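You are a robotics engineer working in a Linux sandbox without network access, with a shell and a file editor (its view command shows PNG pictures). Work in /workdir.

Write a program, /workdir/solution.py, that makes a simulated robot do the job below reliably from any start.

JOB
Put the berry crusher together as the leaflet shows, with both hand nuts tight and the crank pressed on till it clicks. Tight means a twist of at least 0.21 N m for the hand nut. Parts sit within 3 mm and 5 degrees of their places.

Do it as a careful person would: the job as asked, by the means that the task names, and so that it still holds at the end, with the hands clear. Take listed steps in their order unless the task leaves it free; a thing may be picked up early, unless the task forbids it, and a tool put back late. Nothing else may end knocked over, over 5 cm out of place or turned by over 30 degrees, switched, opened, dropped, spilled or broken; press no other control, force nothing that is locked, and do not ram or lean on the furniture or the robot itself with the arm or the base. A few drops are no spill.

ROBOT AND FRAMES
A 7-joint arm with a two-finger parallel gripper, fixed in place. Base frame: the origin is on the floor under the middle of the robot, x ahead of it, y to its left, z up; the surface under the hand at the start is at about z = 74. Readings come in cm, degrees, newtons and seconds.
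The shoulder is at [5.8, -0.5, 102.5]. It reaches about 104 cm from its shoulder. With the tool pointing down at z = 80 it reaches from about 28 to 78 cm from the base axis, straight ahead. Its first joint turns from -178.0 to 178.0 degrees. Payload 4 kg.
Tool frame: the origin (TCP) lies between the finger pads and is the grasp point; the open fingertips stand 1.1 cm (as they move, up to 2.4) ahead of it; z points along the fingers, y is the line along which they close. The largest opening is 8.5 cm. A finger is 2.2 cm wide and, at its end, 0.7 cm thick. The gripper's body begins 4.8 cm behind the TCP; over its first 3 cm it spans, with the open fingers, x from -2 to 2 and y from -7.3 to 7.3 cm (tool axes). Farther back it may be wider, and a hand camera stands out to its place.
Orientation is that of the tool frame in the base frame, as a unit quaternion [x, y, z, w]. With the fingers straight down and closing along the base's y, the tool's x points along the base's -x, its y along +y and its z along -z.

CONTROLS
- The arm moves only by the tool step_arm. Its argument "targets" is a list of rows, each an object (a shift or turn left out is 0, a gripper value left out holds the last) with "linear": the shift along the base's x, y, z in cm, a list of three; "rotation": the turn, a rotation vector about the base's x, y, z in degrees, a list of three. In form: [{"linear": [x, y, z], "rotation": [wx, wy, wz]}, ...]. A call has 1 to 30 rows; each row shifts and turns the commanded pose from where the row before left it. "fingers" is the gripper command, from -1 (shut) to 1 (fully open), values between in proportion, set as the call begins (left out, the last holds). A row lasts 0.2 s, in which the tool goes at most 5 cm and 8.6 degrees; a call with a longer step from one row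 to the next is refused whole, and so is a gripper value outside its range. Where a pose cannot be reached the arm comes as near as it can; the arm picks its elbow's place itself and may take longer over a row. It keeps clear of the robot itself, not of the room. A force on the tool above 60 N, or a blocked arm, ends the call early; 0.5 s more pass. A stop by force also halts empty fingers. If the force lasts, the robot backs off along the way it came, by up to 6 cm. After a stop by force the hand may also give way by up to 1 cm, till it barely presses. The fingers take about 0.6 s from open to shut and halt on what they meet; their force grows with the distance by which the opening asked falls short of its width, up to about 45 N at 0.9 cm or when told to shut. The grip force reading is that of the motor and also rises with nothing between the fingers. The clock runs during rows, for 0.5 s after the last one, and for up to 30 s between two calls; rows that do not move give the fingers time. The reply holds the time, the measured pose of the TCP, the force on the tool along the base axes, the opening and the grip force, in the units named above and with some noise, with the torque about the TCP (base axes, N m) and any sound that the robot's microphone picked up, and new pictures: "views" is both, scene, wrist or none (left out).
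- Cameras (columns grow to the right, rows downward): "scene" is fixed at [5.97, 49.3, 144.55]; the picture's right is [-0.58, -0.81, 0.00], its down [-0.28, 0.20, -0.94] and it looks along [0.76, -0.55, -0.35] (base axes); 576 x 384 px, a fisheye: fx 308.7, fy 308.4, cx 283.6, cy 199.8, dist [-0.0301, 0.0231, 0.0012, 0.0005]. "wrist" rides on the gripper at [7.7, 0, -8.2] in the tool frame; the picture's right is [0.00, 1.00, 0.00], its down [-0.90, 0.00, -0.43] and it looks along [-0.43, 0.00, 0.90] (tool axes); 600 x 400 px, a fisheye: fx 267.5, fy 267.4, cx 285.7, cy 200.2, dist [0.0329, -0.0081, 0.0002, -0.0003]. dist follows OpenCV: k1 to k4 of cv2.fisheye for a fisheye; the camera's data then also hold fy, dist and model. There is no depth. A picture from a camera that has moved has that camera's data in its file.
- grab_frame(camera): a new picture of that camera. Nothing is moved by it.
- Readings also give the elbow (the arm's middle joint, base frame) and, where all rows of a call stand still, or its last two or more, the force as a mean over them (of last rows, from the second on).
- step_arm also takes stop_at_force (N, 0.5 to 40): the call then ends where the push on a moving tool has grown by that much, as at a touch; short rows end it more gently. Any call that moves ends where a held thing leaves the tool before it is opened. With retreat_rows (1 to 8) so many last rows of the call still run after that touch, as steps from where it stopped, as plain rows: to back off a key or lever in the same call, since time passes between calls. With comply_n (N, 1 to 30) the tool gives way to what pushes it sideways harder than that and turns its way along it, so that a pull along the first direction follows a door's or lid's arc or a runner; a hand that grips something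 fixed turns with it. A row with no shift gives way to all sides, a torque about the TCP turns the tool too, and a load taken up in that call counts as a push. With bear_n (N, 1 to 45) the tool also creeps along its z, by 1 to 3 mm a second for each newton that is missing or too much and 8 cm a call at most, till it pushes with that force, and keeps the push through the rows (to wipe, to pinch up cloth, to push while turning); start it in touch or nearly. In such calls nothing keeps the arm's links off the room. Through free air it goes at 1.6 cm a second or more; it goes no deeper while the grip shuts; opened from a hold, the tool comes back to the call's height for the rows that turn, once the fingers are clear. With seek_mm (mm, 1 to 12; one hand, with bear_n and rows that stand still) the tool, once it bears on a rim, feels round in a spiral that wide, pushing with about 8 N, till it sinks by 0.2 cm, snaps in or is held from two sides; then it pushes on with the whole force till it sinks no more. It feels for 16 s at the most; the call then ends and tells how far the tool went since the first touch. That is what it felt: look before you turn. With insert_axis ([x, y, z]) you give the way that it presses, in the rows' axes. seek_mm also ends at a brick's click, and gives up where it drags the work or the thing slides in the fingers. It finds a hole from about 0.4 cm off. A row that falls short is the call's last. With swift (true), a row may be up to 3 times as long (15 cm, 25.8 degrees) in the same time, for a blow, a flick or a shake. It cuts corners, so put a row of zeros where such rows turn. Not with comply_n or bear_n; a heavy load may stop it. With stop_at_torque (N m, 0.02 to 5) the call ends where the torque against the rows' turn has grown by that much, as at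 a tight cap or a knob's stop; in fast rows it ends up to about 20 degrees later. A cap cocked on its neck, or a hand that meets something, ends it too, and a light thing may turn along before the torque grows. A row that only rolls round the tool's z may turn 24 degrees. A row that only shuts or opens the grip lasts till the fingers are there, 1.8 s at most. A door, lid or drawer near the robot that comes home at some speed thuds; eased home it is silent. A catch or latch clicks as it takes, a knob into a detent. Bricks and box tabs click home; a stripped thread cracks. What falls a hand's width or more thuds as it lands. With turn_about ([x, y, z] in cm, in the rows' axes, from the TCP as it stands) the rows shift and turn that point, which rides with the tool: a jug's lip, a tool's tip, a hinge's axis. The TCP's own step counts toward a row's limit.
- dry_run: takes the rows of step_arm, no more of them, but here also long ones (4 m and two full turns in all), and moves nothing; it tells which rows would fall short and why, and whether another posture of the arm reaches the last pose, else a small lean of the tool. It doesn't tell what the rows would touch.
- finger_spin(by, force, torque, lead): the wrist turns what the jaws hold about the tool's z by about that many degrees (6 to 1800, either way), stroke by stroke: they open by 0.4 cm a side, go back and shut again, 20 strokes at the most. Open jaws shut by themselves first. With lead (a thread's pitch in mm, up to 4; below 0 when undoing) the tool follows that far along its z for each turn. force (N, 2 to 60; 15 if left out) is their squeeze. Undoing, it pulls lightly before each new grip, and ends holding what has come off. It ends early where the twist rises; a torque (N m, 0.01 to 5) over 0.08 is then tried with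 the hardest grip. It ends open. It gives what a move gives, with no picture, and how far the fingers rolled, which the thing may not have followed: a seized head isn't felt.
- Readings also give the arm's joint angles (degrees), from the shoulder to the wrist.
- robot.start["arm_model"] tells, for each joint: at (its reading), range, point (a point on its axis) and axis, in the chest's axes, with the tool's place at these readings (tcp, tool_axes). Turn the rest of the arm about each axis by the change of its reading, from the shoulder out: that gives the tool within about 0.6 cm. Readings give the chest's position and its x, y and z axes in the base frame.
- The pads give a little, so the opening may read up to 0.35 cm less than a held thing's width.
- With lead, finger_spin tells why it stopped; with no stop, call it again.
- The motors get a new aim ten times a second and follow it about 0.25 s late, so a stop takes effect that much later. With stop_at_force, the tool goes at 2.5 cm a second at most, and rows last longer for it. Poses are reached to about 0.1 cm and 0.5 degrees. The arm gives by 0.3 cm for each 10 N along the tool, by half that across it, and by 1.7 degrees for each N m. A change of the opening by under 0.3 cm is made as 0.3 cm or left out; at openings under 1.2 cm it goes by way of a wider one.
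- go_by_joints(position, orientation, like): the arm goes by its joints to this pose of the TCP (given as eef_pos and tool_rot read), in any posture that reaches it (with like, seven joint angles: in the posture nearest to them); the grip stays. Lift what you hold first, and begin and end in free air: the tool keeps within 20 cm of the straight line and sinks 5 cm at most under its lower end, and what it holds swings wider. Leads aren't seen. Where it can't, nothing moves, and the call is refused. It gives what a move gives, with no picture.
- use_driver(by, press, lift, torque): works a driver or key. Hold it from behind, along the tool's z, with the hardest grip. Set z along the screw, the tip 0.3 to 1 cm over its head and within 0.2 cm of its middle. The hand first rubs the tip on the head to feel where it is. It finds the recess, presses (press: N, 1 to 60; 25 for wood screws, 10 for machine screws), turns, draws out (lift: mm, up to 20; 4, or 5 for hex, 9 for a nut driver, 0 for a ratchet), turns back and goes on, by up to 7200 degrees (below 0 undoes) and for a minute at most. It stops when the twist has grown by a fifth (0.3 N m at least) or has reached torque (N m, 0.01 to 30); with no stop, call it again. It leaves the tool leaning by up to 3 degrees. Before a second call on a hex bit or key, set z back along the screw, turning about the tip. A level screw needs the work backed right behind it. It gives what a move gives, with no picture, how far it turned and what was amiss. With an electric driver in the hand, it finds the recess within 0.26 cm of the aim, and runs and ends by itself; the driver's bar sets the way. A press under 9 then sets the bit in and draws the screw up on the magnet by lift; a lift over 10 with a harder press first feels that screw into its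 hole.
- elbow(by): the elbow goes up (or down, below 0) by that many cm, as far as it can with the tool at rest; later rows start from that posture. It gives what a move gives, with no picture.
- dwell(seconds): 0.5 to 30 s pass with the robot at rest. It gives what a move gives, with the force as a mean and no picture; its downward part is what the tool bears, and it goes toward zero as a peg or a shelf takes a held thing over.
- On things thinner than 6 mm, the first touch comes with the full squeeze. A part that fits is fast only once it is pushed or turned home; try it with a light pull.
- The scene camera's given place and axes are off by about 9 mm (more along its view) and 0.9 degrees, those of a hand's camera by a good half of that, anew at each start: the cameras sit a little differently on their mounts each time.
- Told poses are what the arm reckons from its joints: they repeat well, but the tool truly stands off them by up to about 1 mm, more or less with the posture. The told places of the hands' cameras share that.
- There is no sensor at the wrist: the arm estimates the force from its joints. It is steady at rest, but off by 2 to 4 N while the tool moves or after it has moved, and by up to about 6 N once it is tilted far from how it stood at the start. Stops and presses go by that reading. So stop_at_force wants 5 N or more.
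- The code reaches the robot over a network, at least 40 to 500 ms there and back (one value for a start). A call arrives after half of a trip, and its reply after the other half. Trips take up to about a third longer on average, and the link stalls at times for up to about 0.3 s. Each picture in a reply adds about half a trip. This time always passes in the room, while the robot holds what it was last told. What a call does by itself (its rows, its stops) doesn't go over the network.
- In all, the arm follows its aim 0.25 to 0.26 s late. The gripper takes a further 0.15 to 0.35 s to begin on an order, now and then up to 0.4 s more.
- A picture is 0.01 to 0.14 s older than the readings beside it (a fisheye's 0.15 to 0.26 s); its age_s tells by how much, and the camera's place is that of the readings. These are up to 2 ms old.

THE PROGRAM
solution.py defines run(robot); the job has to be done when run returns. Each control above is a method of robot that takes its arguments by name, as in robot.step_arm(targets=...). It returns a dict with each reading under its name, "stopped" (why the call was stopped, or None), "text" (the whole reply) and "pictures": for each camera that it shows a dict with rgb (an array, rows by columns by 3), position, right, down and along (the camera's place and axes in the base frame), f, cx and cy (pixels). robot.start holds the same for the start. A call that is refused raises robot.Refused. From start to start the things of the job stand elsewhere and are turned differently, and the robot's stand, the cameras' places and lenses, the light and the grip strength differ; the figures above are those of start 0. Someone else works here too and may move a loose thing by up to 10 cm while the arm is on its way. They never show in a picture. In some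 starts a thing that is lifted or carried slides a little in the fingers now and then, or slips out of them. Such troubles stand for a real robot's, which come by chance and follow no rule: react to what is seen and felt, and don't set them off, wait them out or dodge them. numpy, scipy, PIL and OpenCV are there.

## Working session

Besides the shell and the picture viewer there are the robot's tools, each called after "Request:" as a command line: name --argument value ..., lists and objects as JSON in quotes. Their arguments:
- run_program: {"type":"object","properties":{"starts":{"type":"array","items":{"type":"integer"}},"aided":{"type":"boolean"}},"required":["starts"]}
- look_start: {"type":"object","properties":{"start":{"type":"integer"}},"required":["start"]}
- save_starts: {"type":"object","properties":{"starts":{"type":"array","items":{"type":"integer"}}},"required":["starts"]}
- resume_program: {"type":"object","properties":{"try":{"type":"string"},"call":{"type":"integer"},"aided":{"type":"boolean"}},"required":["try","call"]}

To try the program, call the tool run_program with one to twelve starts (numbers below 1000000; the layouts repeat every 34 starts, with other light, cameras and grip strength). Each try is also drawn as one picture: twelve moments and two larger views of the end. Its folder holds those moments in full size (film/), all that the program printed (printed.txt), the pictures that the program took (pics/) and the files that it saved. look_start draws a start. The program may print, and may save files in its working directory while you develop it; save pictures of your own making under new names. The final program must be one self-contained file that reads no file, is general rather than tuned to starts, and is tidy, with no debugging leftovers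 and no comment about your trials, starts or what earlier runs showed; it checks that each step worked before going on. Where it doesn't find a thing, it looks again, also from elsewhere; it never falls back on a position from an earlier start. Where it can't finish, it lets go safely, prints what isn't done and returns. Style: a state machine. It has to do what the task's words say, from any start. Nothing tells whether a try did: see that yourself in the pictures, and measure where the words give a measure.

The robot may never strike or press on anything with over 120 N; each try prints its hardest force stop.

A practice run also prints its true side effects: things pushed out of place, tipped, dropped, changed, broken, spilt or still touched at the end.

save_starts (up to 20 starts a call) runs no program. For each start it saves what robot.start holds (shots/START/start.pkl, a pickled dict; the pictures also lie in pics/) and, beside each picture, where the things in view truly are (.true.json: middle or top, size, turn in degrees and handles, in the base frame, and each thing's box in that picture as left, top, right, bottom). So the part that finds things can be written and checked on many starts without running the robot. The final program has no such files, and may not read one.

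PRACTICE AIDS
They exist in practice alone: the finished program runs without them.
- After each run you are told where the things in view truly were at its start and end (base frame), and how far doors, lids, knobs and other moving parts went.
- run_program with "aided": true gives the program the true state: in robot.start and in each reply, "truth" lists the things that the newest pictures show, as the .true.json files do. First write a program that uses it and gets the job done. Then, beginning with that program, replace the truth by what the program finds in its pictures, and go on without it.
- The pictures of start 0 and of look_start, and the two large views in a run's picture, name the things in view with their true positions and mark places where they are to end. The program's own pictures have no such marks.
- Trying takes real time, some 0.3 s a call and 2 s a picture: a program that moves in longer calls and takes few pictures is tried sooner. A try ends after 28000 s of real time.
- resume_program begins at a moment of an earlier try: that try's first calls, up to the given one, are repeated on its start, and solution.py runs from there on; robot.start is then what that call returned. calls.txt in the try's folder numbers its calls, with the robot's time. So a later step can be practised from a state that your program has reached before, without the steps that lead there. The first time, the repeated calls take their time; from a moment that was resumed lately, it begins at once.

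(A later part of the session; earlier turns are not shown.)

```bash
cd /workdir && ls -la . src dev runs && cat build.sh && cat src/a_geometry.py
```

```text
.:
total 88
drwxr-xr-x  9 agent agent  4096 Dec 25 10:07 .
drwxr-xr-x 22 root  root   4096 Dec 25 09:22 ..
drwxr-xr-x  2 agent agent  4096 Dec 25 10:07 __pycache__
-rwxr-xr-x  1 agent agent   161 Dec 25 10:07 build.sh
drwxr-xr-x  2 agent agent  4096 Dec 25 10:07 dev
drwxr-xr-x  2 agent agent  4096 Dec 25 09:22 pics
drwxr-xr-x  8 agent agent  4096 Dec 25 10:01 runs
drwxr-xr-x 36 agent agent  4096 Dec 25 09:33 shots
-rw-r--r--  1 agent agent 41120 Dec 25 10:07 solution.py
drwxr-xr-x  2 agent agent  4096 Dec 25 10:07 src
drwxr-xr-x  3 agent agent  4096 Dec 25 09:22 start0

dev:
total 52
drwxr-xr-x 2 agent agent 4096 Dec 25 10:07 .
drwxr-xr-x 9 agent agent 4096 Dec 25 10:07 ..
-rw-r--r-- 1 agent agent 2594 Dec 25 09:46 base.py
-rw-r--r-- 1 agent agent 5103 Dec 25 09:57 dims.py
-rw-r--r-- 1 agent agent  820 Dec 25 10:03 fit_finger.py
-rw-r--r-- 1 agent agent 2148 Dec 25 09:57 fit_frame.py
-rw-r--r-- 1 agent agent 4509 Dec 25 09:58 fit_parts.py
-rw-r--r-- 1 agent agent 1561 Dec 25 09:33 geo.py
-rw-r--r-- 1 agent agent  238 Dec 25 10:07 lib.py
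-rw-r--r-- 1 agent agent  695 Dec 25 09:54 mont.py
-rw-r--r-- 1 agent agent 2353 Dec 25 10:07 t_survey.py

runs:
total 32
drwxr-xr-x 8 agent agent 4096 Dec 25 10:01 .
drwxr-xr-x 9 agent agent 4096 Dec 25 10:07 ..
drwxr-xr-x 3 agent agent 4096 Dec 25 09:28 002_start1
drwxr-xr-x 4 agent agent 4096 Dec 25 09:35 004_start2
drwxr-xr-x 4 agent agent 4096 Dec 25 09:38 005_start2
drwxr-xr-x 4 agent agent 4096 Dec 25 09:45 006_start9
drwxr-xr-x 4 agent agent 4096 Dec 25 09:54 007_start9
drwxr-xr-x 4 agent agent 4096 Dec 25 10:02 008_start9

src:
total 52
drwxr-xr-x 2 agent agent  4096 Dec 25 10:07 .
drwxr-xr-x 9 agent agent  4096 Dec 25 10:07 ..
-rw-r--r-- 1 agent agent  7813 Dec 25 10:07 a_geometry.py
-rw-r--r-- 1 agent agent  6774 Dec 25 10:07 b_models.py
-rw-r--r-- 1 agent agent 15959 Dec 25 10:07 c_vision.py
-rw-r--r-- 1 agent agent  8221 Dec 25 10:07 d_arm.py
#!/bin/bash
# build.sh [extra dev file ...]: solution.py from src/ (+ dev tails)
cd /workdir; cat src/*.py "$@" > solution.py; python3 -m py_compile solution.py
import functools
import itertools
import math

import cv2
import numpy as np
from scipy.spatial import ConvexHull
from scipy.spatial.transform import Rotation

# Units: cm, degrees, newtons. A pose is a 4 x 4 matrix.
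X, Y, Z = np.eye(3)


# ------------------------------------------------------------------ geometry

def wrap(angle, period=360.0):
    return (angle + period / 2) % period - period / 2


def unit(v):
    return v / (np.linalg.norm(v, axis=-1, keepdims=True) + 1e-12)


def rot(vector):
    return Rotation.from_rotvec(np.asarray(vector, float), degrees=True).as_matrix()


def rotvec(matrix):
    return Rotation.from_matrix(matrix[:3, :3]).as_rotvec(degrees=True)


def pose(position=(0, 0, 0), turn=0.0):
    """A pose from a position and either a rotation matrix or a yaw."""
    T = np.eye(4)
    T[:3, :3] = turn if np.ndim(turn) == 2 else rot(Z * turn)
    T[:3, 3] = position
    return T


def inv(T):
    return pose(-T[:3, :3].T @ T[:3, 3], T[:3, :3].T)


def apply(T, points):
    return np.asarray(points, float) @ T[:3, :3].T + T[:3, 3]


def bearing_of(v):
    return math.degrees(math.atan2(v[1], v[0]))


def yaw_of(T):
    return bearing_of(T[:3, 0])


def tilt_of(T):
    return math.degrees(math.acos(min(1.0, max(-1.0, T[2, 2]))))


def nudged(T, d):
    """T shifted by d[:3] and turned by d[3:] about its own origin, in the outer axes."""
    return pose(T[:3, 3] + d[:3], rot(d[3:]) @ T[:3, :3])


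def apart(A, B):
    """Distance and angle between two poses."""
    return np.linalg.norm(A[:3, 3] - B[:3, 3]), np.linalg.norm(rotvec(inv(A) @ B))


# -------------------------------------------------------------- solid models

def box(x0, x1, y0, y1, z0, z1):
    return np.array(list(itertools.product((x0, x1), (y0, y1), (z0, z1))), float)


def prism(outline, axis, low, high):
    return np.array([np.insert(np.array(p, float), axis, h) for h in (low, high) for p in outline])


def lathe(profile, axis=2, at=(0, 0), sides=24):
    """A convex solid of revolution from (radius, height) pairs."""
    angles = np.arange(sides) * 2 * math.pi / sides
    return np.array([np.insert([at[0] + r * math.cos(a), at[1] + r * math.sin(a)], axis, h)
                     for r, h in profile for a in angles])


def mirrored(points, sx=1, sy=1):
    return points * np.array([sx, sy, 1.0])


class Model:
    """A union of coloured convex solids, with sample points on its edges and faces."""

    def __init__(self, solids, holes=(), step=0.25):
        self.solids = solids
        self.vertices = np.vstack([v for _, v in solids])
        self.centre = (self.vertices.min(0) + self.vertices.max(0)) / 2
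        self.radius = np.linalg.norm(self.vertices - self.centre, axis=1).max()
        self.planes, edges, faces, first = [], [], [], 0
        for colour, v in solids:
            hull = ConvexHull(v)
            equations = hull.equations
            _, keep = np.unique(equations.round(4) + 0.0, axis=0, return_index=True)
            self.planes.append(equations[keep])
            for f, corners in enumerate(hull.simplices):
                faces += self._face_samples(v[corners], equations[f, :3], colour, 1.6 * step)
                for k, g in enumerate(hull.neighbors[f]):
                    if g > f and equations[f, :3] @ equations[g, :3] < 0.9999:
                        i, j = np.delete(corners, k)
                        count = max(1, round(np.linalg.norm(v[i] - v[j]) / step))
                        edges += [(first + i, first + j, (n + 0.5) / count, *equations[f, :3], *equations[g, :3])
                                  for n in range(count)]
            first += len(v)
        self.first_plane = np.cumsum([0] + [len(p) for p in self.planes[:-1]])
        self.planes = np.vstack(self.planes)
        self._keep_outer_edges(np.array(edges))
        for centre, normal, radius in holes:
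            self._add_hole(np.array(centre, float), np.array(normal, float), radius)
        points, normals = np.array([f[0] for f in faces]), np.array([f[1] for f in faces])
        outer = ~self.contains(points + 0.02 * normals)
        self.face_points, self.face_normals = points[outer], normals[outer]
        self.face_colours = np.array([f[2] for f in faces])[outer]

    @staticmethod
    def _face_samples(triangle, normal, colour, step):
        a, b, c = triangle
        rng = np.random.default_rng(int(abs(triangle.sum() + normal @ [1, 2, 3]) * 1e4))
        count = int(np.linalg.norm(np.cross(b - a, c - a)) / 2 / step ** 2 + rng.random())
        return [(w @ triangle, normal, colour) for w in rng.dirichlet([1, 1, 1], count)]

    def _keep_outer_edges(self, edges):
        a, b = self.vertices[edges[:, 0].astype(int)], self.vertices[edges[:, 1].astype(int)]
        points, n1, n2 = a + (b - a) * edges[:, 2:3], edges[:, 3:6], edges[:, 6:9]
        keep = ~(self.contains(points + 0.03 * n1 - 0.005 * n2) | self.contains(points + 0.03 * n2 - 0.005 * n1))
        self.edge_ends = edges[keep, :3]
        self.points, self.tangents = points[keep], unit(b - a)[keep]
        self.n1, self.n2 = n1[keep], n2[keep]
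        self.sharp = np.sum(self.n1 * self.n2, axis=1) < 0.6

    def _add_hole(self, centre, normal, radius, count=16):
        u = unit(np.cross(normal, [0.3, 0.5, 0.8]))
        angles = np.arange(count)[:, None] * 2 * math.pi / count
        radial = np.cos(angles) * u + np.sin(angles) * np.cross(normal, u)
        self.points = np.vstack([self.points, centre + radius * radial])
        self.tangents = np.vstack([self.tangents, np.cross(normal, radial)])
        self.n1 = np.vstack([self.n1, np.tile(normal, (count, 1))])
        self.n2 = np.vstack([self.n2, np.tile(-normal * 1e-3, (count, 1))])
        self.sharp = np.r_[self.sharp, np.ones(count, bool)]

    def depth(self, points):
        """Roughly the signed distance to the model, below zero inside."""
        side = points @ self.planes[:, :3].T + self.planes[:, 3]
        return np.maximum.reduceat(side, self.first_plane, axis=1).min(axis=1)

    def contains(self, points):
        return self.depth(points) < 0

    def hides(self, points, eye, grow=-0.004):
        """Which of the lines from the points to the eye pass through the model."""
        line = eye - points
        share = np.clip(np.sum((self.centre - points) * line, axis=1) / np.sum(line * line, axis=1), 0, 1)
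        hidden = np.linalg.norm(points + share[:, None] * line - self.centre, axis=1) < self.radius + abs(grow)
        if hidden.any():
            start = (points[hidden] @ self.planes[:, :3].T + self.planes[:, 3] - grow).astype(np.float32)
            slope = (self.planes[:, :3] @ eye + self.planes[:, 3] - grow).astype(np.float32) - start
            slope[np.abs(slope) < 1e-9] = 1e-9
            t = -start / slope
            enter = np.maximum.reduceat(np.where(slope < 0, t, 0), self.first_plane, axis=1)
            leave = np.minimum.reduceat(np.where(slope > 0, t, 1), self.first_plane, axis=1)
            hidden[hidden] = (np.maximum(enter, 0) < np.minimum(leave, 1)).any(axis=1)
        return hidden

    def edges_seen_from(self, eye):
        """Indices of the visible edge samples, and which of them lie on an outline."""
        towards = unit(eye - self.points)
        f1, f2 = np.sum(towards * self.n1, axis=1), np.sum(towards * self.n2, axis=1)
        outline = f1 * f2 < 0
        crease = self.sharp & (np.minimum(f1, f2) > 0.08)
        index = np.flatnonzero((outline | crease) & (np.abs(np.sum(towards * self.tangents, axis=1)) < 0.96))
        index = index[~self.hides(self.points[index], eye)]
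        return index, outline[index]

    def faces_seen_from(self, eye):
        index = np.flatnonzero(np.sum(unit(eye - self.face_points) * self.face_normals, axis=1) > 0.1)
        return index[~self.hides(self.face_points[index], eye)]
```

```bash
cd /workdir && cat src/b_models.py
```

```text
# ---------------------------------------------------------- the kit's shapes
# The frame's axes: x from the chute's low end to the back, y to the left, z up from the table.
# A loose part's origin is the middle of its foot; a roller's and the crank's lie on their axis.

WALL_Y, WALL_TOP = 5.3, 11.2
NOTCH_X, NOTCH_FLOOR = 2.35, 7.9
GROOVE_X, GROOVE_FLOOR = 5.5, 5.65
SHAFT_Z, STUD_TOP = 9.65, 13.4
SIGNS = (1, -1)
CORNERS = tuple(itertools.product(SIGNS, SIGNS))


def frame_model():
    solids = [('green', box(-8.47, 8.47, -8.55, 8.55, 0, 0.82)),
              ('steel', prism([(-10, 2.05), (6.02, 5.0), (6.02, 4.8), (-10, 1.85)], 1, -4.6, 4.6))]
    for sy in SIGNS:
        solids += [('green', mirrored(b, 1, sy)) for b in (
            box(-7.98, 7.98, 4.6, 6, 0.82, 5.72), box(-5.23, 5.23, 4.6, 6, 5.72, NOTCH_FLOOR),
            box(-1.05, 1.05, 4.6, 6, NOTCH_FLOOR, WALL_TOP))]
        solids.append(('steel', lathe([(0.4, WALL_TOP), (0.4, 13.25), (0.3, STUD_TOP)], 2, (0, sy * WALL_Y), 12)))
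    for sx, sy in CORNERS:
        solids += [('green', mirrored(b, sx, sy)) for b in (
            box(3.65, 5.23, 4.6, 6, NOTCH_FLOOR, WALL_TOP), box(5.23, 5.77, 5.23, 6, 5.72, WALL_TOP),
            box(5.77, 7.98, 4.6, 6, 5.72, WALL_TOP))]
        solids.append(('steel', lathe([(0.4, WALL_TOP), (0.4, 12.27), (0.2, 12.7)], 2, (sx * 6.9, sy * WALL_Y), 12)))
        solids.append(('steel', lathe([(0.58, 0.82), (0.58, 1.3)], 2, (sx * 6.8, sy * 7.39), 6)))
    return Model(solids, step=0.4)


def bearing_model():
    solids = [('brass', prism([(-1.05, 0), (1.05, 0), (1.26, 0.35), (1.26, 1.15), (-1.26, 1.15), (-1.26, 0.35)],
                              0, -0.71, 0.71))]
    cheek = prism([(0.66, 1.15), (1.26, 1.15), (1.26, 3.4), (0.84, 3.4), (0.66, 2.93)], 0, -0.75, 0.75)
    flange = prism([(0.88, 0), (1, 0), (1, 3.4), (0.75, 3.4), (0.75, 0.45)], 1, 0.84, 1.56)
    solids += [('brass', mirrored(cheek, 1, sy)) for sy in SIGNS]
    return Model(solids + [('brass', mirrored(flange, sx, sy)) for sx, sy in CORNERS], step=0.17)


def board_model():
    return Model([('white', box(-0.225, 0.225, -5.17, 5.17, 0, 5.55))], step=0.25)


def roller_model(colour, long_end):
    shaft = [(0.5, -long_end), (0.6, 0.15 - long_end), (0.6, 8.0), (0.5, 8.15)]
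    return Model([(colour, lathe([(2.19, -4.16), (2.19, 4.16)], 1)), ('steel', lathe(shaft, 1))], step=0.35)


def keeper_model():
    feet = [('steel', mirrored(box(-0.48, 0.48, 1.8, 2.95, 0, 0.97), 1, sy)) for sy in SIGNS]
    return Model([('steel', box(-0.9, 0.9, -4.59, 4.59, 0.97, 1.9))] + feet, [((0, 0, 1.9), Z, 0.46)], step=0.25)


def nut_model():
    lobe = np.vstack([lathe([(0.42, 1.38), (0.42, 2.6)], 2, (0.955, 0), 16),
                      prism([(0, 0), (0.863, 0.627), (0.863, -0.627)], 2, 1.38, 2.6)])
    lobes = [('black', lobe @ rot(Z * 72 * k)) for k in range(5)]
    return Model([('brass', lathe([(0.85, 0), (0.85, 1.38)]))] + lobes, step=0.17)


def hopper_model():
    solids = []
    for s in SIGNS:
        solids += [('red', v) for v in (
            mirrored(prism([(-5.3, 0.7), (5.3, 0.7), (8.5, 7.2), (-8.5, 7.2)], 1, 3.5, 3.8), 1, s),
            mirrored(prism([(5, 0.7), (5.3, 0.7), (8.5, 7.2), (8.2, 7.2)], 1, -3.5, 3.5), s, 1),
            mirrored(box(5.05, 7.97, -6.38, 6.38, 0, 0.7), s, 1))]
    return Model(solids, [((sx * 6.9, sy * WALL_Y, 0.7), Z, 0.47) for sx, sy in CORNERS], step=0.45)


def crank_model():
    """The bore opens toward +y, the arm hangs down and the handle points toward -y."""
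    handle = [(0.7, -1.4), (1.0, -3.75), (0.97, -4.9), (0.58, -5.4)]
    return Model([('red', lathe([(1.3, -1.4), (1.3, 1.4)], 1)), ('red', box(-0.735, 0.735, -1.4, -0.65, -6.5, 0)),
                  ('wood', lathe(handle, 1, (0, -5.7)))], [((0, 1.4, 0), Y, 0.78)], step=0.22)


def cradle_model():
    solids = [('wood', box(-6.17, 6.17, -6.15, 6.15, 0, 0.6))]
    for sy in SIGNS:
        solids += [('wood', mirrored(b, 1, sy)) for b in (
            box(-6.17, 6.17, 4.8, 6, 0.6, 2.6), box(-3.07, 3.07, 4.8, 6, 2.6, 3.6),
            box(4.53, 6.17, 4.8, 6, 2.6, 3.6), box(-6.17, -4.53, 4.8, 6, 2.6, 3.6))]
    return Model(solids, step=0.5)


def rest_model():
    return Model([('wood', b) for b in (
        box(-3, 3, -3.4, 2.55, 0, 0.8), box(-2.38, 2.38, -0.47, 1.35, 0.8, 7),
        box(1.39, 2.38, -0.47, 1.35, 7, 7.8), box(-2.38, -1.39, -0.47, 1.35, 7, 7.8))], step=0.35)


def stand_model():
    return Model([('wood', box(-3.7, 3.7, -4.47, 4.47, 0, 2.4))], step=0.4)


def leaflet_model():
    sheet = prism([(0, 0), (14.5, 26.3), (14.8, 26.1), (0.3, 0)], 1, -21, 21)
    return Model([('white', sheet)], step=1.2)


def group_model(*members):
    """One model from several (model, pose) pairs."""
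    return Model([(colour, apply(T, v)) for model, T in members for colour, v in model.solids], step=0.4)


# --------------------------------------------------------------- the gripper

FULL_OPENING = 8.5


def fingertip(width):
    """How far the fingertips stand ahead of the tool's origin; they swing on an arc."""
    return math.sqrt(5.75 ** 2 - (width / 2 - 0.55) ** 2) - 3.27


def pad_solids(width):
    tip = fingertip(width)
    outline = [(s * x, tip - back) for s in SIGNS for x, back in ((1.1, 3.85), (1.1, 0.48), (0.6, 0))]
    return [('black', mirrored(prism(outline, 1, width / 2, width / 2 + 0.67), 1, s)) for s in SIGNS]


@functools.lru_cache(maxsize=None)
def pads_model(width):
    return Model(pad_solids(width), step=0.15)


@functools.lru_cache(maxsize=None)
def linkage_model(width):
    """The hand without its pads, and without the camera."""
    half, tip, shut = width / 2, fingertip(width), 1 - width / FULL_OPENING
    knuckle = (6.9 - 0.7 * shut, -8.7 + 2.4 * shut)
    back = prism([(half + 0.67, tip - 0.5), (half + 1.35, tip - 1.1), (half + 1.9, tip - 4), (half + 0.67, tip - 4)],
                 0, -0.8, 0.8)
    links = prism([(half + 0.1, tip - 3.9), (half + 1.6, tip - 3.6), (half + 3.2, tip - 4.9), knuckle, (4.3, -10),
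                   (0.7, -8)], 0, -2, 2)
    solids = [('black', mirrored(v, 1, s)) for v in (back, links) for s in SIGNS]
    return Model(solids + [('black', box(-2, 2, -3, 3, -10, -6.2))], step=0.8)


@functools.lru_cache(maxsize=None)
def hand_points(width):
    """Points on the skin of the whole hand, in the tool frame."""
    housing = Model([('black', v) for v in (
        lathe([(4.2, -9), (4.6, -14), (4.6, -30)], 2, sides=12), box(-6.2, -3, -2.5, 2.5, -13.5, -7.8),
        box(3, 9.2, -4.6, 4.6, -18, -12), prism([(6.4, -8.6), (9.6, -7.2), (11, -10), (8, -12), (3, -12)], 1, -3, 3))],
        step=1.3)
    pads = Model(pad_solids(width), step=0.45)
    return np.vstack([p for m in (housing, linkage_model(width), pads) for p in (m.points, m.face_points, m.vertices)])
```

```bash
cd /workdir && cat src/c_vision.py
```

```text
# -------------------------------------------------------------------- vision

def soft(value, low, high):
    """0 at low, 1 at high, linear in between."""
    return np.clip((value - low) / (high - low), 0, 1)


def sample(image, uv):
    flat = uv.reshape(-1, uv.shape[-2], 2).astype(np.float32)
    got = cv2.remap(image, flat[..., 0], flat[..., 1], cv2.INTER_LINEAR, borderMode=cv2.BORDER_REPLICATE)
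    return got.reshape(uv.shape[:-1] + image.shape[2:])


def told_camera(picture):
    axes = np.array([picture['right'], picture['down'], picture['along']], float).T
    return pose(picture['position'], Rotation.from_matrix(axes).as_matrix())


class Rig:
    """What is known of the hand's camera and of the table under it."""

    def __init__(self, picture, tool):
        self.told = inv(tool) @ told_camera(picture)
        self.camera = self.told.copy()
        self.table_z = 74.0
        self.table_colour = None


class View:
    """One picture of the hand's camera."""
    BINS = 8

    def __init__(self, rig, picture, width):
        self.rig, self.width = rig, round(min(max(width, 0.0), FULL_OPENING), 1)
        self.tool = told_camera(picture) @ inv(rig.told)
        self.focal = np.array([picture['f'], picture.get('fy', picture['f'])])
        self.middle = np.array([picture['cx'], picture['cy']])
        self.distortion = np.array(picture.get('dist', np.zeros(4)), float)
        self.rgb = np.asarray(picture['rgb'])
        self.size = np.array(self.rgb.shape[1::-1])

    @property
    def camera(self):
        return self.tool @ self.rig.camera

    def _stretch(self, angle):
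        k, a2 = self.distortion, angle * angle
        return 1 + a2 * (k[0] + a2 * (k[1] + a2 * (k[2] + a2 * k[3])))

    def project(self, points):
        p = apply(inv(self.camera), points)
        radius = np.hypot(p[..., 0], p[..., 1]) + 1e-9
        angle = np.minimum(np.arctan2(radius, p[..., 2]), 1.7)
        return self.middle + self.focal * p[..., :2] * (angle * self._stretch(angle) / radius)[..., None]

    def on_level(self, uv, z):
        """Where the rays through these pixels meet a level plane."""
        p = (np.asarray(uv, float) - self.middle) / self.focal
        bent = np.linalg.norm(p, axis=-1, keepdims=True) + 1e-9
        angle = bent
        for _ in range(5):
            angle = bent / self._stretch(angle)
        ray = np.concatenate([p * np.sin(angle) / bent, np.cos(angle)], axis=-1) @ self.camera[:3, :3].T
        eye = self.camera[:3, 3]
        return eye + ray * (z - eye[2]) / np.minimum(ray[..., 2:], -1e-3)

    def shows(self, points, others=(), hand_margin=0.06):
        """Which points are in the picture and hidden neither by the hand nor by the other things."""
        uv = self.project(points)
        seen = ((uv > 5) & (uv < self.size - 6)).all(axis=1)
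        seen &= np.linalg.norm((uv - self.middle) / self.focal, axis=1) < 1.07
        blockers = [(model, T, -0.03) for model, T in others]
        if hand_margin is not None:
            blockers += [(pads_model(self.width), self.tool, hand_margin),
                         (linkage_model(self.width), self.tool, hand_margin + 0.1)]
        for model, T, grow in blockers:
            if seen.any():
                back = inv(T)
                seen[seen] = ~model.hides(apply(back, points[seen]), apply(back, self.camera[:3, 3]), grow)
        return seen

    def table(self):
        """The colour of the bare table in this picture."""
        pixels = self.rgb[:self.size[1] * 2 // 3:4, ::4].reshape(-1, 3).astype(np.float32) + 1
        tint = np.log(pixels[:, [0, 2]] / pixels[:, 1:2])
        bright = pixels[:, 1] > 0.6 * np.percentile(pixels[:, 1], 90)
        if self.rig.table_colour is None:
            like = bright & (tint[:, 0] - tint[:, 1] > 0.15) & (np.abs(tint[:, 0] - 0.08) < 0.2)
        else:
            known = np.log(self.rig.table_colour[[0, 2]] / self.rig.table_colour[1])
            like = bright & (np.linalg.norm(tint - known, axis=1) < 0.08)
        if like.sum() < 300:
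            return np.median(pixels[bright], axis=0) if self.rig.table_colour is None else self.rig.table_colour
        return np.median(pixels[like], axis=0)

    def image(self):
        """Brightness and two stressed colour differences, on a scale where the table is 1."""
        rgb = cv2.GaussianBlur(self.rgb.astype(np.float32), (0, 0), 0.6) / self.table.astype(np.float32)
        mix = np.array([[0.3, 0.5, 0.2], [1.0, -1.0, 0.0], [0.6, 0.6, -1.2]], np.float32)
        return cv2.transform(rgb, mix)

    def colours(self):
        """For each colour of the kit, how much each pixel looks like it."""
        rgb = cv2.GaussianBlur(self.rgb.astype(np.float32), (0, 0), 0.9) / self.table.astype(np.float32) + 0.03
        red, blue = np.log(rgb[..., 0] / rgb[..., 1]), np.log(rgb[..., 2] / rgb[..., 1])
        light = rgb[..., 1]
        plain = soft(np.abs(red + 0.03), 0.2, 0.12)
        grey = soft(blue, 0.04, 0.11) * plain
        return {'green': soft(red, -0.15, -0.3),
                'red': soft(red, 0.25, 0.45) * soft(blue, -0.3, -0.15),
                'brass': soft(blue, -0.2, -0.4) * soft(red, 0.6, 0.45),
                'wood': soft(red - blue, 0.05, 0.14) * soft(blue, -0.55, -0.4) * soft(red, 0.4, 0.3),
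                'black': soft(light, 0.62, 0.48) * soft(blue, -0.06, 0.03) * plain,
                'steel': grey * soft(light, 0.3, 0.45),
                'white': grey * soft(light, 0.45, 0.65),
                'table': soft(np.hypot(red, blue), 0.14, 0.07) * soft(light, 0.35, 0.55)}

    def edge_maps(self):
        """For each direction, how clearly an edge with that normal runs near each pixel."""
        image = cv2.GaussianBlur(self.image, (0, 0), 0.7)
        gx, gy = cv2.Sobel(image, cv2.CV_32F, 1, 0) / 8, cv2.Sobel(image, cv2.CV_32F, 0, 1) / 8
        c, s = np.sum(gx * gx - gy * gy, axis=2), 2 * np.sum(gx * gy, axis=2)
        strength = np.sqrt(np.hypot(c, s))
        clear = soft(strength, 0.01, 0.045)
        maps = []
        for k in range(self.BINS):
            double = 2 * math.pi * k / self.BINS
            agree = (c * math.cos(double) + s * math.sin(double)) / (strength ** 2 + 1e-9)
            maps.append(cv2.GaussianBlur(clear * soft(agree, 0.3, 0.85), (0, 0), 1.0))
        return np.array(maps)


class Outline:
    """The edges and faces of a model that one view should show."""

    def __init__(self, view, model, T, others=(), hand_margin=0.06):
        self.view, self.model, self.T, self.context = view, model, T, (others, hand_margin)
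        self.eye = apply(inv(T), view.camera[:3, 3])
        index, outer = model.edges_seen_from(self.eye)
        seen = view.shows(apply(T, model.points[index]), others, hand_margin)
        self.share = seen.mean() if len(seen) else 0.0
        index, self.outer = index[seen], outer[seen]
        self.local = model.points[index]
        self.points = apply(T, self.local)
        self.uv = view.project(self.points)
        along = unit(view.project(apply(T, self.local + 0.01 * model.tangents[index])) - self.uv)
        self.normals = along[:, ::-1] * [1, -1]
        self.weights = np.where(self.outer, 1.0, 0.3)

    def faces(self):
        index = self.model.faces_seen_from(self.eye)
        index = index[::len(index) // 150 + 1]
        index = index[self.view.shows(apply(self.T, self.model.face_points[index]), *self.context)]
        return self.model.face_points[index], self.model.face_colours[index]

    def _pixels(self, local, poses):
        uv = self.view.project(np.einsum('pij,nj->pni', poses[:, :3, :3], local) + poses[:, None, :3, 3])
        return np.clip(np.rint(uv), 0, self.view.size - 1).astype(int).transpose(2, 0, 1)

    def edge_scores(self, poses):
        """How well the edges match at each of these poses near its own, from 0 to 1."""
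        some = slice(None, None, len(self.local) // 160 + 1)
        u, v = self._pixels(self.local[some], poses)
        direction = np.arctan2(self.normals[some, 1], self.normals[some, 0]) / math.pi
        found = self.view.edge_maps[np.rint(direction * View.BINS).astype(int) % View.BINS, v, u]
        return found @ self.weights[some] / self.weights[some].sum()

    def colour_scores(self, poses):
        local, colours = self.faces
        if not len(local):
            return np.zeros(len(poses))
        u, v = self._pixels(local, poses)
        return sum(self.view.colours[c][v[:, colours == c], u[:, colours == c]].sum(axis=1)
                   for c in set(colours)) / len(local)

    def offsets(self, reach):
        """Pixels from each sample to the nearest clear edge along its normal, and that edge's weight."""
        steps = np.arange(-reach - 1, reach + 1.01, 0.5)
        line = self.uv[:, None] + steps[:, None] * self.normals[:, None]
        side = self.normals[:, None, ::-1] * [1, -1]
        profile = sum(sample(self.view.image, line + k * side) for k in (-1, 0, 1)) / 3
        slope = np.linalg.norm(profile[:, 2:] - profile[:, :-2], axis=2)
        peaks = (slope[:, 1:-1] >= slope[:, :-2]) & (slope[:, 1:-1] > slope[:, 2:])
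        appeal = peaks * np.sqrt(slope[:, 1:-1]) * np.exp(-(steps[2:-2] / reach) ** 2)
        row, best = np.arange(len(slope)), appeal.argmax(axis=1) + 1
        before, top, after = slope[row, best - 1], slope[row, best], slope[row, best + 1]
        offset = steps[1:-1][best] + np.clip(0.25 * (before - after) / np.minimum(before - 2 * top + after, -1e-6),
                                             -0.25, 0.25)
        return offset, soft(top, 0.012, 0.05) * peaks.any(axis=1) * self.weights

    def slopes(self, origin, axes):
        """Pixels along the normals for each cm and degree that the thing moves about origin, in those axes."""
        push = np.stack([np.sum((self.view.project(self.points + 0.01 * a) - self.uv) * self.normals, axis=1)
                         for a in np.eye(3)], axis=1) / 0.01
        return np.hstack([push @ axes, np.radians(np.cross(self.points - origin, push)) @ axes])


def robust_step(slopes, offsets, weights, prior, drift, reach):
    """A least-squares step that discounts stray edges; prior holds each unknown's spread about -drift."""
    stiffness, step = 1 / np.square(prior), np.zeros(len(prior))
    for scale in np.geomspace(reach, max(0.45, reach / 4), 6):
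        w = weights / (1 + ((offsets - slopes @ step) / scale) ** 2) ** 2
        step = np.linalg.solve(slopes.T @ (slopes * w[:, None]) + np.diag(stiffness),
                               slopes.T @ (w * offsets) - stiffness * drift)
    return step


ON_TABLE = (1.0, 1.0, 0.001, 0.001, 0.001, 20.0)


def refine(views, model, T, spread, others=(), reaches=(4, 3, 2, 2), axes=np.eye(3), hand_margin=0.06):
    """Fit a model's pose to the edges in the views; spread is how far it may shift and turn in those axes."""
    drift = np.zeros(6)
    for reach in reaches:
        outlines = [o for o in (Outline(v, model, T, others, hand_margin) for v in views) if len(o.uv) > 5]
        if not outlines:
            break
        offsets, weights = np.concatenate([o.offsets(reach) for o in outlines], axis=1)
        slopes = np.vstack([o.slopes(T[:3, 3], axes) for o in outlines])
        step = robust_step(slopes, offsets, weights, np.array(spread, float), drift, reach)
        drift += step
        T = nudged(T, np.r_[axes @ step[:3], axes @ step[3:]])
    return T


def agreement(views, model, T, others=(), hand_margin=0.06):
    """The shares of a model's outline and of its colours that the views bear out, and how much of it they show."""
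    outlines = [o for o in (Outline(v, model, T, others, hand_margin) for v in views) if o.outer.sum() > 8]
    if not outlines:
        return 0.0, 0.0, 0.0
    hits = []
    for o in outlines:
        offset, weight = o.offsets(2.5)
        hits.append(((np.abs(offset) < 1.0) * np.minimum(1, 2 * weight))[o.outer])
    counts = [len(h) for h in hits]
    colour = np.average([o.colour_scores(T[None])[0] for o in outlines], weights=counts)
    return np.concatenate(hits).mean(), colour, max(o.share for o in outlines)


def search(views, model, starts, shifts, others=(), hand_margin=0.06):
    """Try each start pose at each shift. Gives (score, pose) for each start's best shift, the best first."""
    results = []
    for T in starts:
        poses = np.repeat(T[None], len(shifts), axis=0)
        poses[:, :3, 3] += shifts
        total, weight = np.zeros(len(shifts)), 0.15
        for o in (Outline(v, model, T, others, hand_margin) for v in views):
            if len(o.uv) > 10:
                total += o.share * (o.edge_scores(poses) + 0.7 * o.colour_scores(poses))
                weight += o.share
        results.append((total.max() / weight, poses[total.argmax()]))
    return sorted(results, key=lambda r: -r[0])


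def level_grid(reach, step):
    ticks = np.arange(-reach, reach + step / 2, step)
    return np.array([(x, y, 0) for x in ticks for y in ticks])


def find_pads(views):
    """Shift the camera on its mount until the finger pads are where the pictures show them."""
    rig, ticks = views[0].rig, np.arange(-1.5, 1.51, 0.15)
    shifts = np.array(list(itertools.product(ticks, repeat=3)))
    poses, total = np.repeat(np.eye(4)[None], len(shifts), axis=0), 0
    poses[:, :3, 3] = shifts
    for view in views:
        o = Outline(view, pads_model(view.width), view.tool, [(linkage_model(view.width), view.tool)], None)
        total = total + o.edge_scores(view.tool @ poses) + 0.5 * o.colour_scores(view.tool @ poses)
    rig.camera[:3, 3] -= shifts[np.argmax(total)]


def calibrate(views, frame_model_, frame, reaches=(7, 5, 4, 3, 2, 2, 2)):
    """Fit the camera's mount and the frame's pose together, to the edges of the frame and the pads."""
    rig = views[0].rig
    prior = np.r_[np.full(3, 1.0), np.full(3, 2.0), 2, 2, 1, 0.02, 0.02, 10, np.full(3 * len(views), 0.012)]
    drift = np.zeros(len(prior))
    for reach in reaches:
        blocks, measured = [], []
        for i, view in enumerate(views):
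            tool = view.tool
            for o in (Outline(view, frame_model_, nudged(frame, np.r_[drift[12 + 3 * i:15 + 3 * i], 0, 0, 0])),
                      Outline(view, pads_model(view.width), tool, [(linkage_model(view.width), tool)], None)):
                if len(o.uv) < 10:
                    continue
                block = np.zeros((len(o.uv), len(prior)))
                block[:, :6] = -o.slopes(view.camera[:3, 3], tool[:3, :3])
                offsets, weights = o.offsets(reach)
                if o.model is frame_model_:
                    block[:, 6:12] = o.slopes(frame[:3, 3], np.eye(3))
                    block[:, 12 + 3 * i:15 + 3 * i] = block[:, 6:9]
                else:
                    weights = weights * o.outer
                blocks.append(block)
                measured.append((offsets, weights))
        step = robust_step(np.vstack(blocks), *np.concatenate(measured, axis=1), prior, drift, reach)
        drift += step
        rig.camera, frame = nudged(rig.camera, step[:6]), nudged(frame, step[6:12])
    return frame


def colour_patches(view, colour, z, least_area):
    """Patches of a colour, as seen on a level plane: (middle, area in cm2), the largest first."""
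    mask = (view.colours[colour] > 0.5).astype(np.uint8)
    count, labels, stats, middles = cv2.connectedComponentsWithStats(mask)
    found = []
    for k in np.flatnonzero(stats[1:, cv2.CC_STAT_AREA] >= 10) + 1:
        middle, right, below = view.on_level(middles[k] + [[0, 0], [1, 0], [0, 1]], z)
        area = stats[k, cv2.CC_STAT_AREA] * np.linalg.norm(np.cross(right - middle, below - middle))
        if area >= least_area and np.linalg.norm(middle - view.camera[:3, 3]) < 110:
            found.append((middle, area))
    return sorted(found, key=lambda f: -f[1])
```

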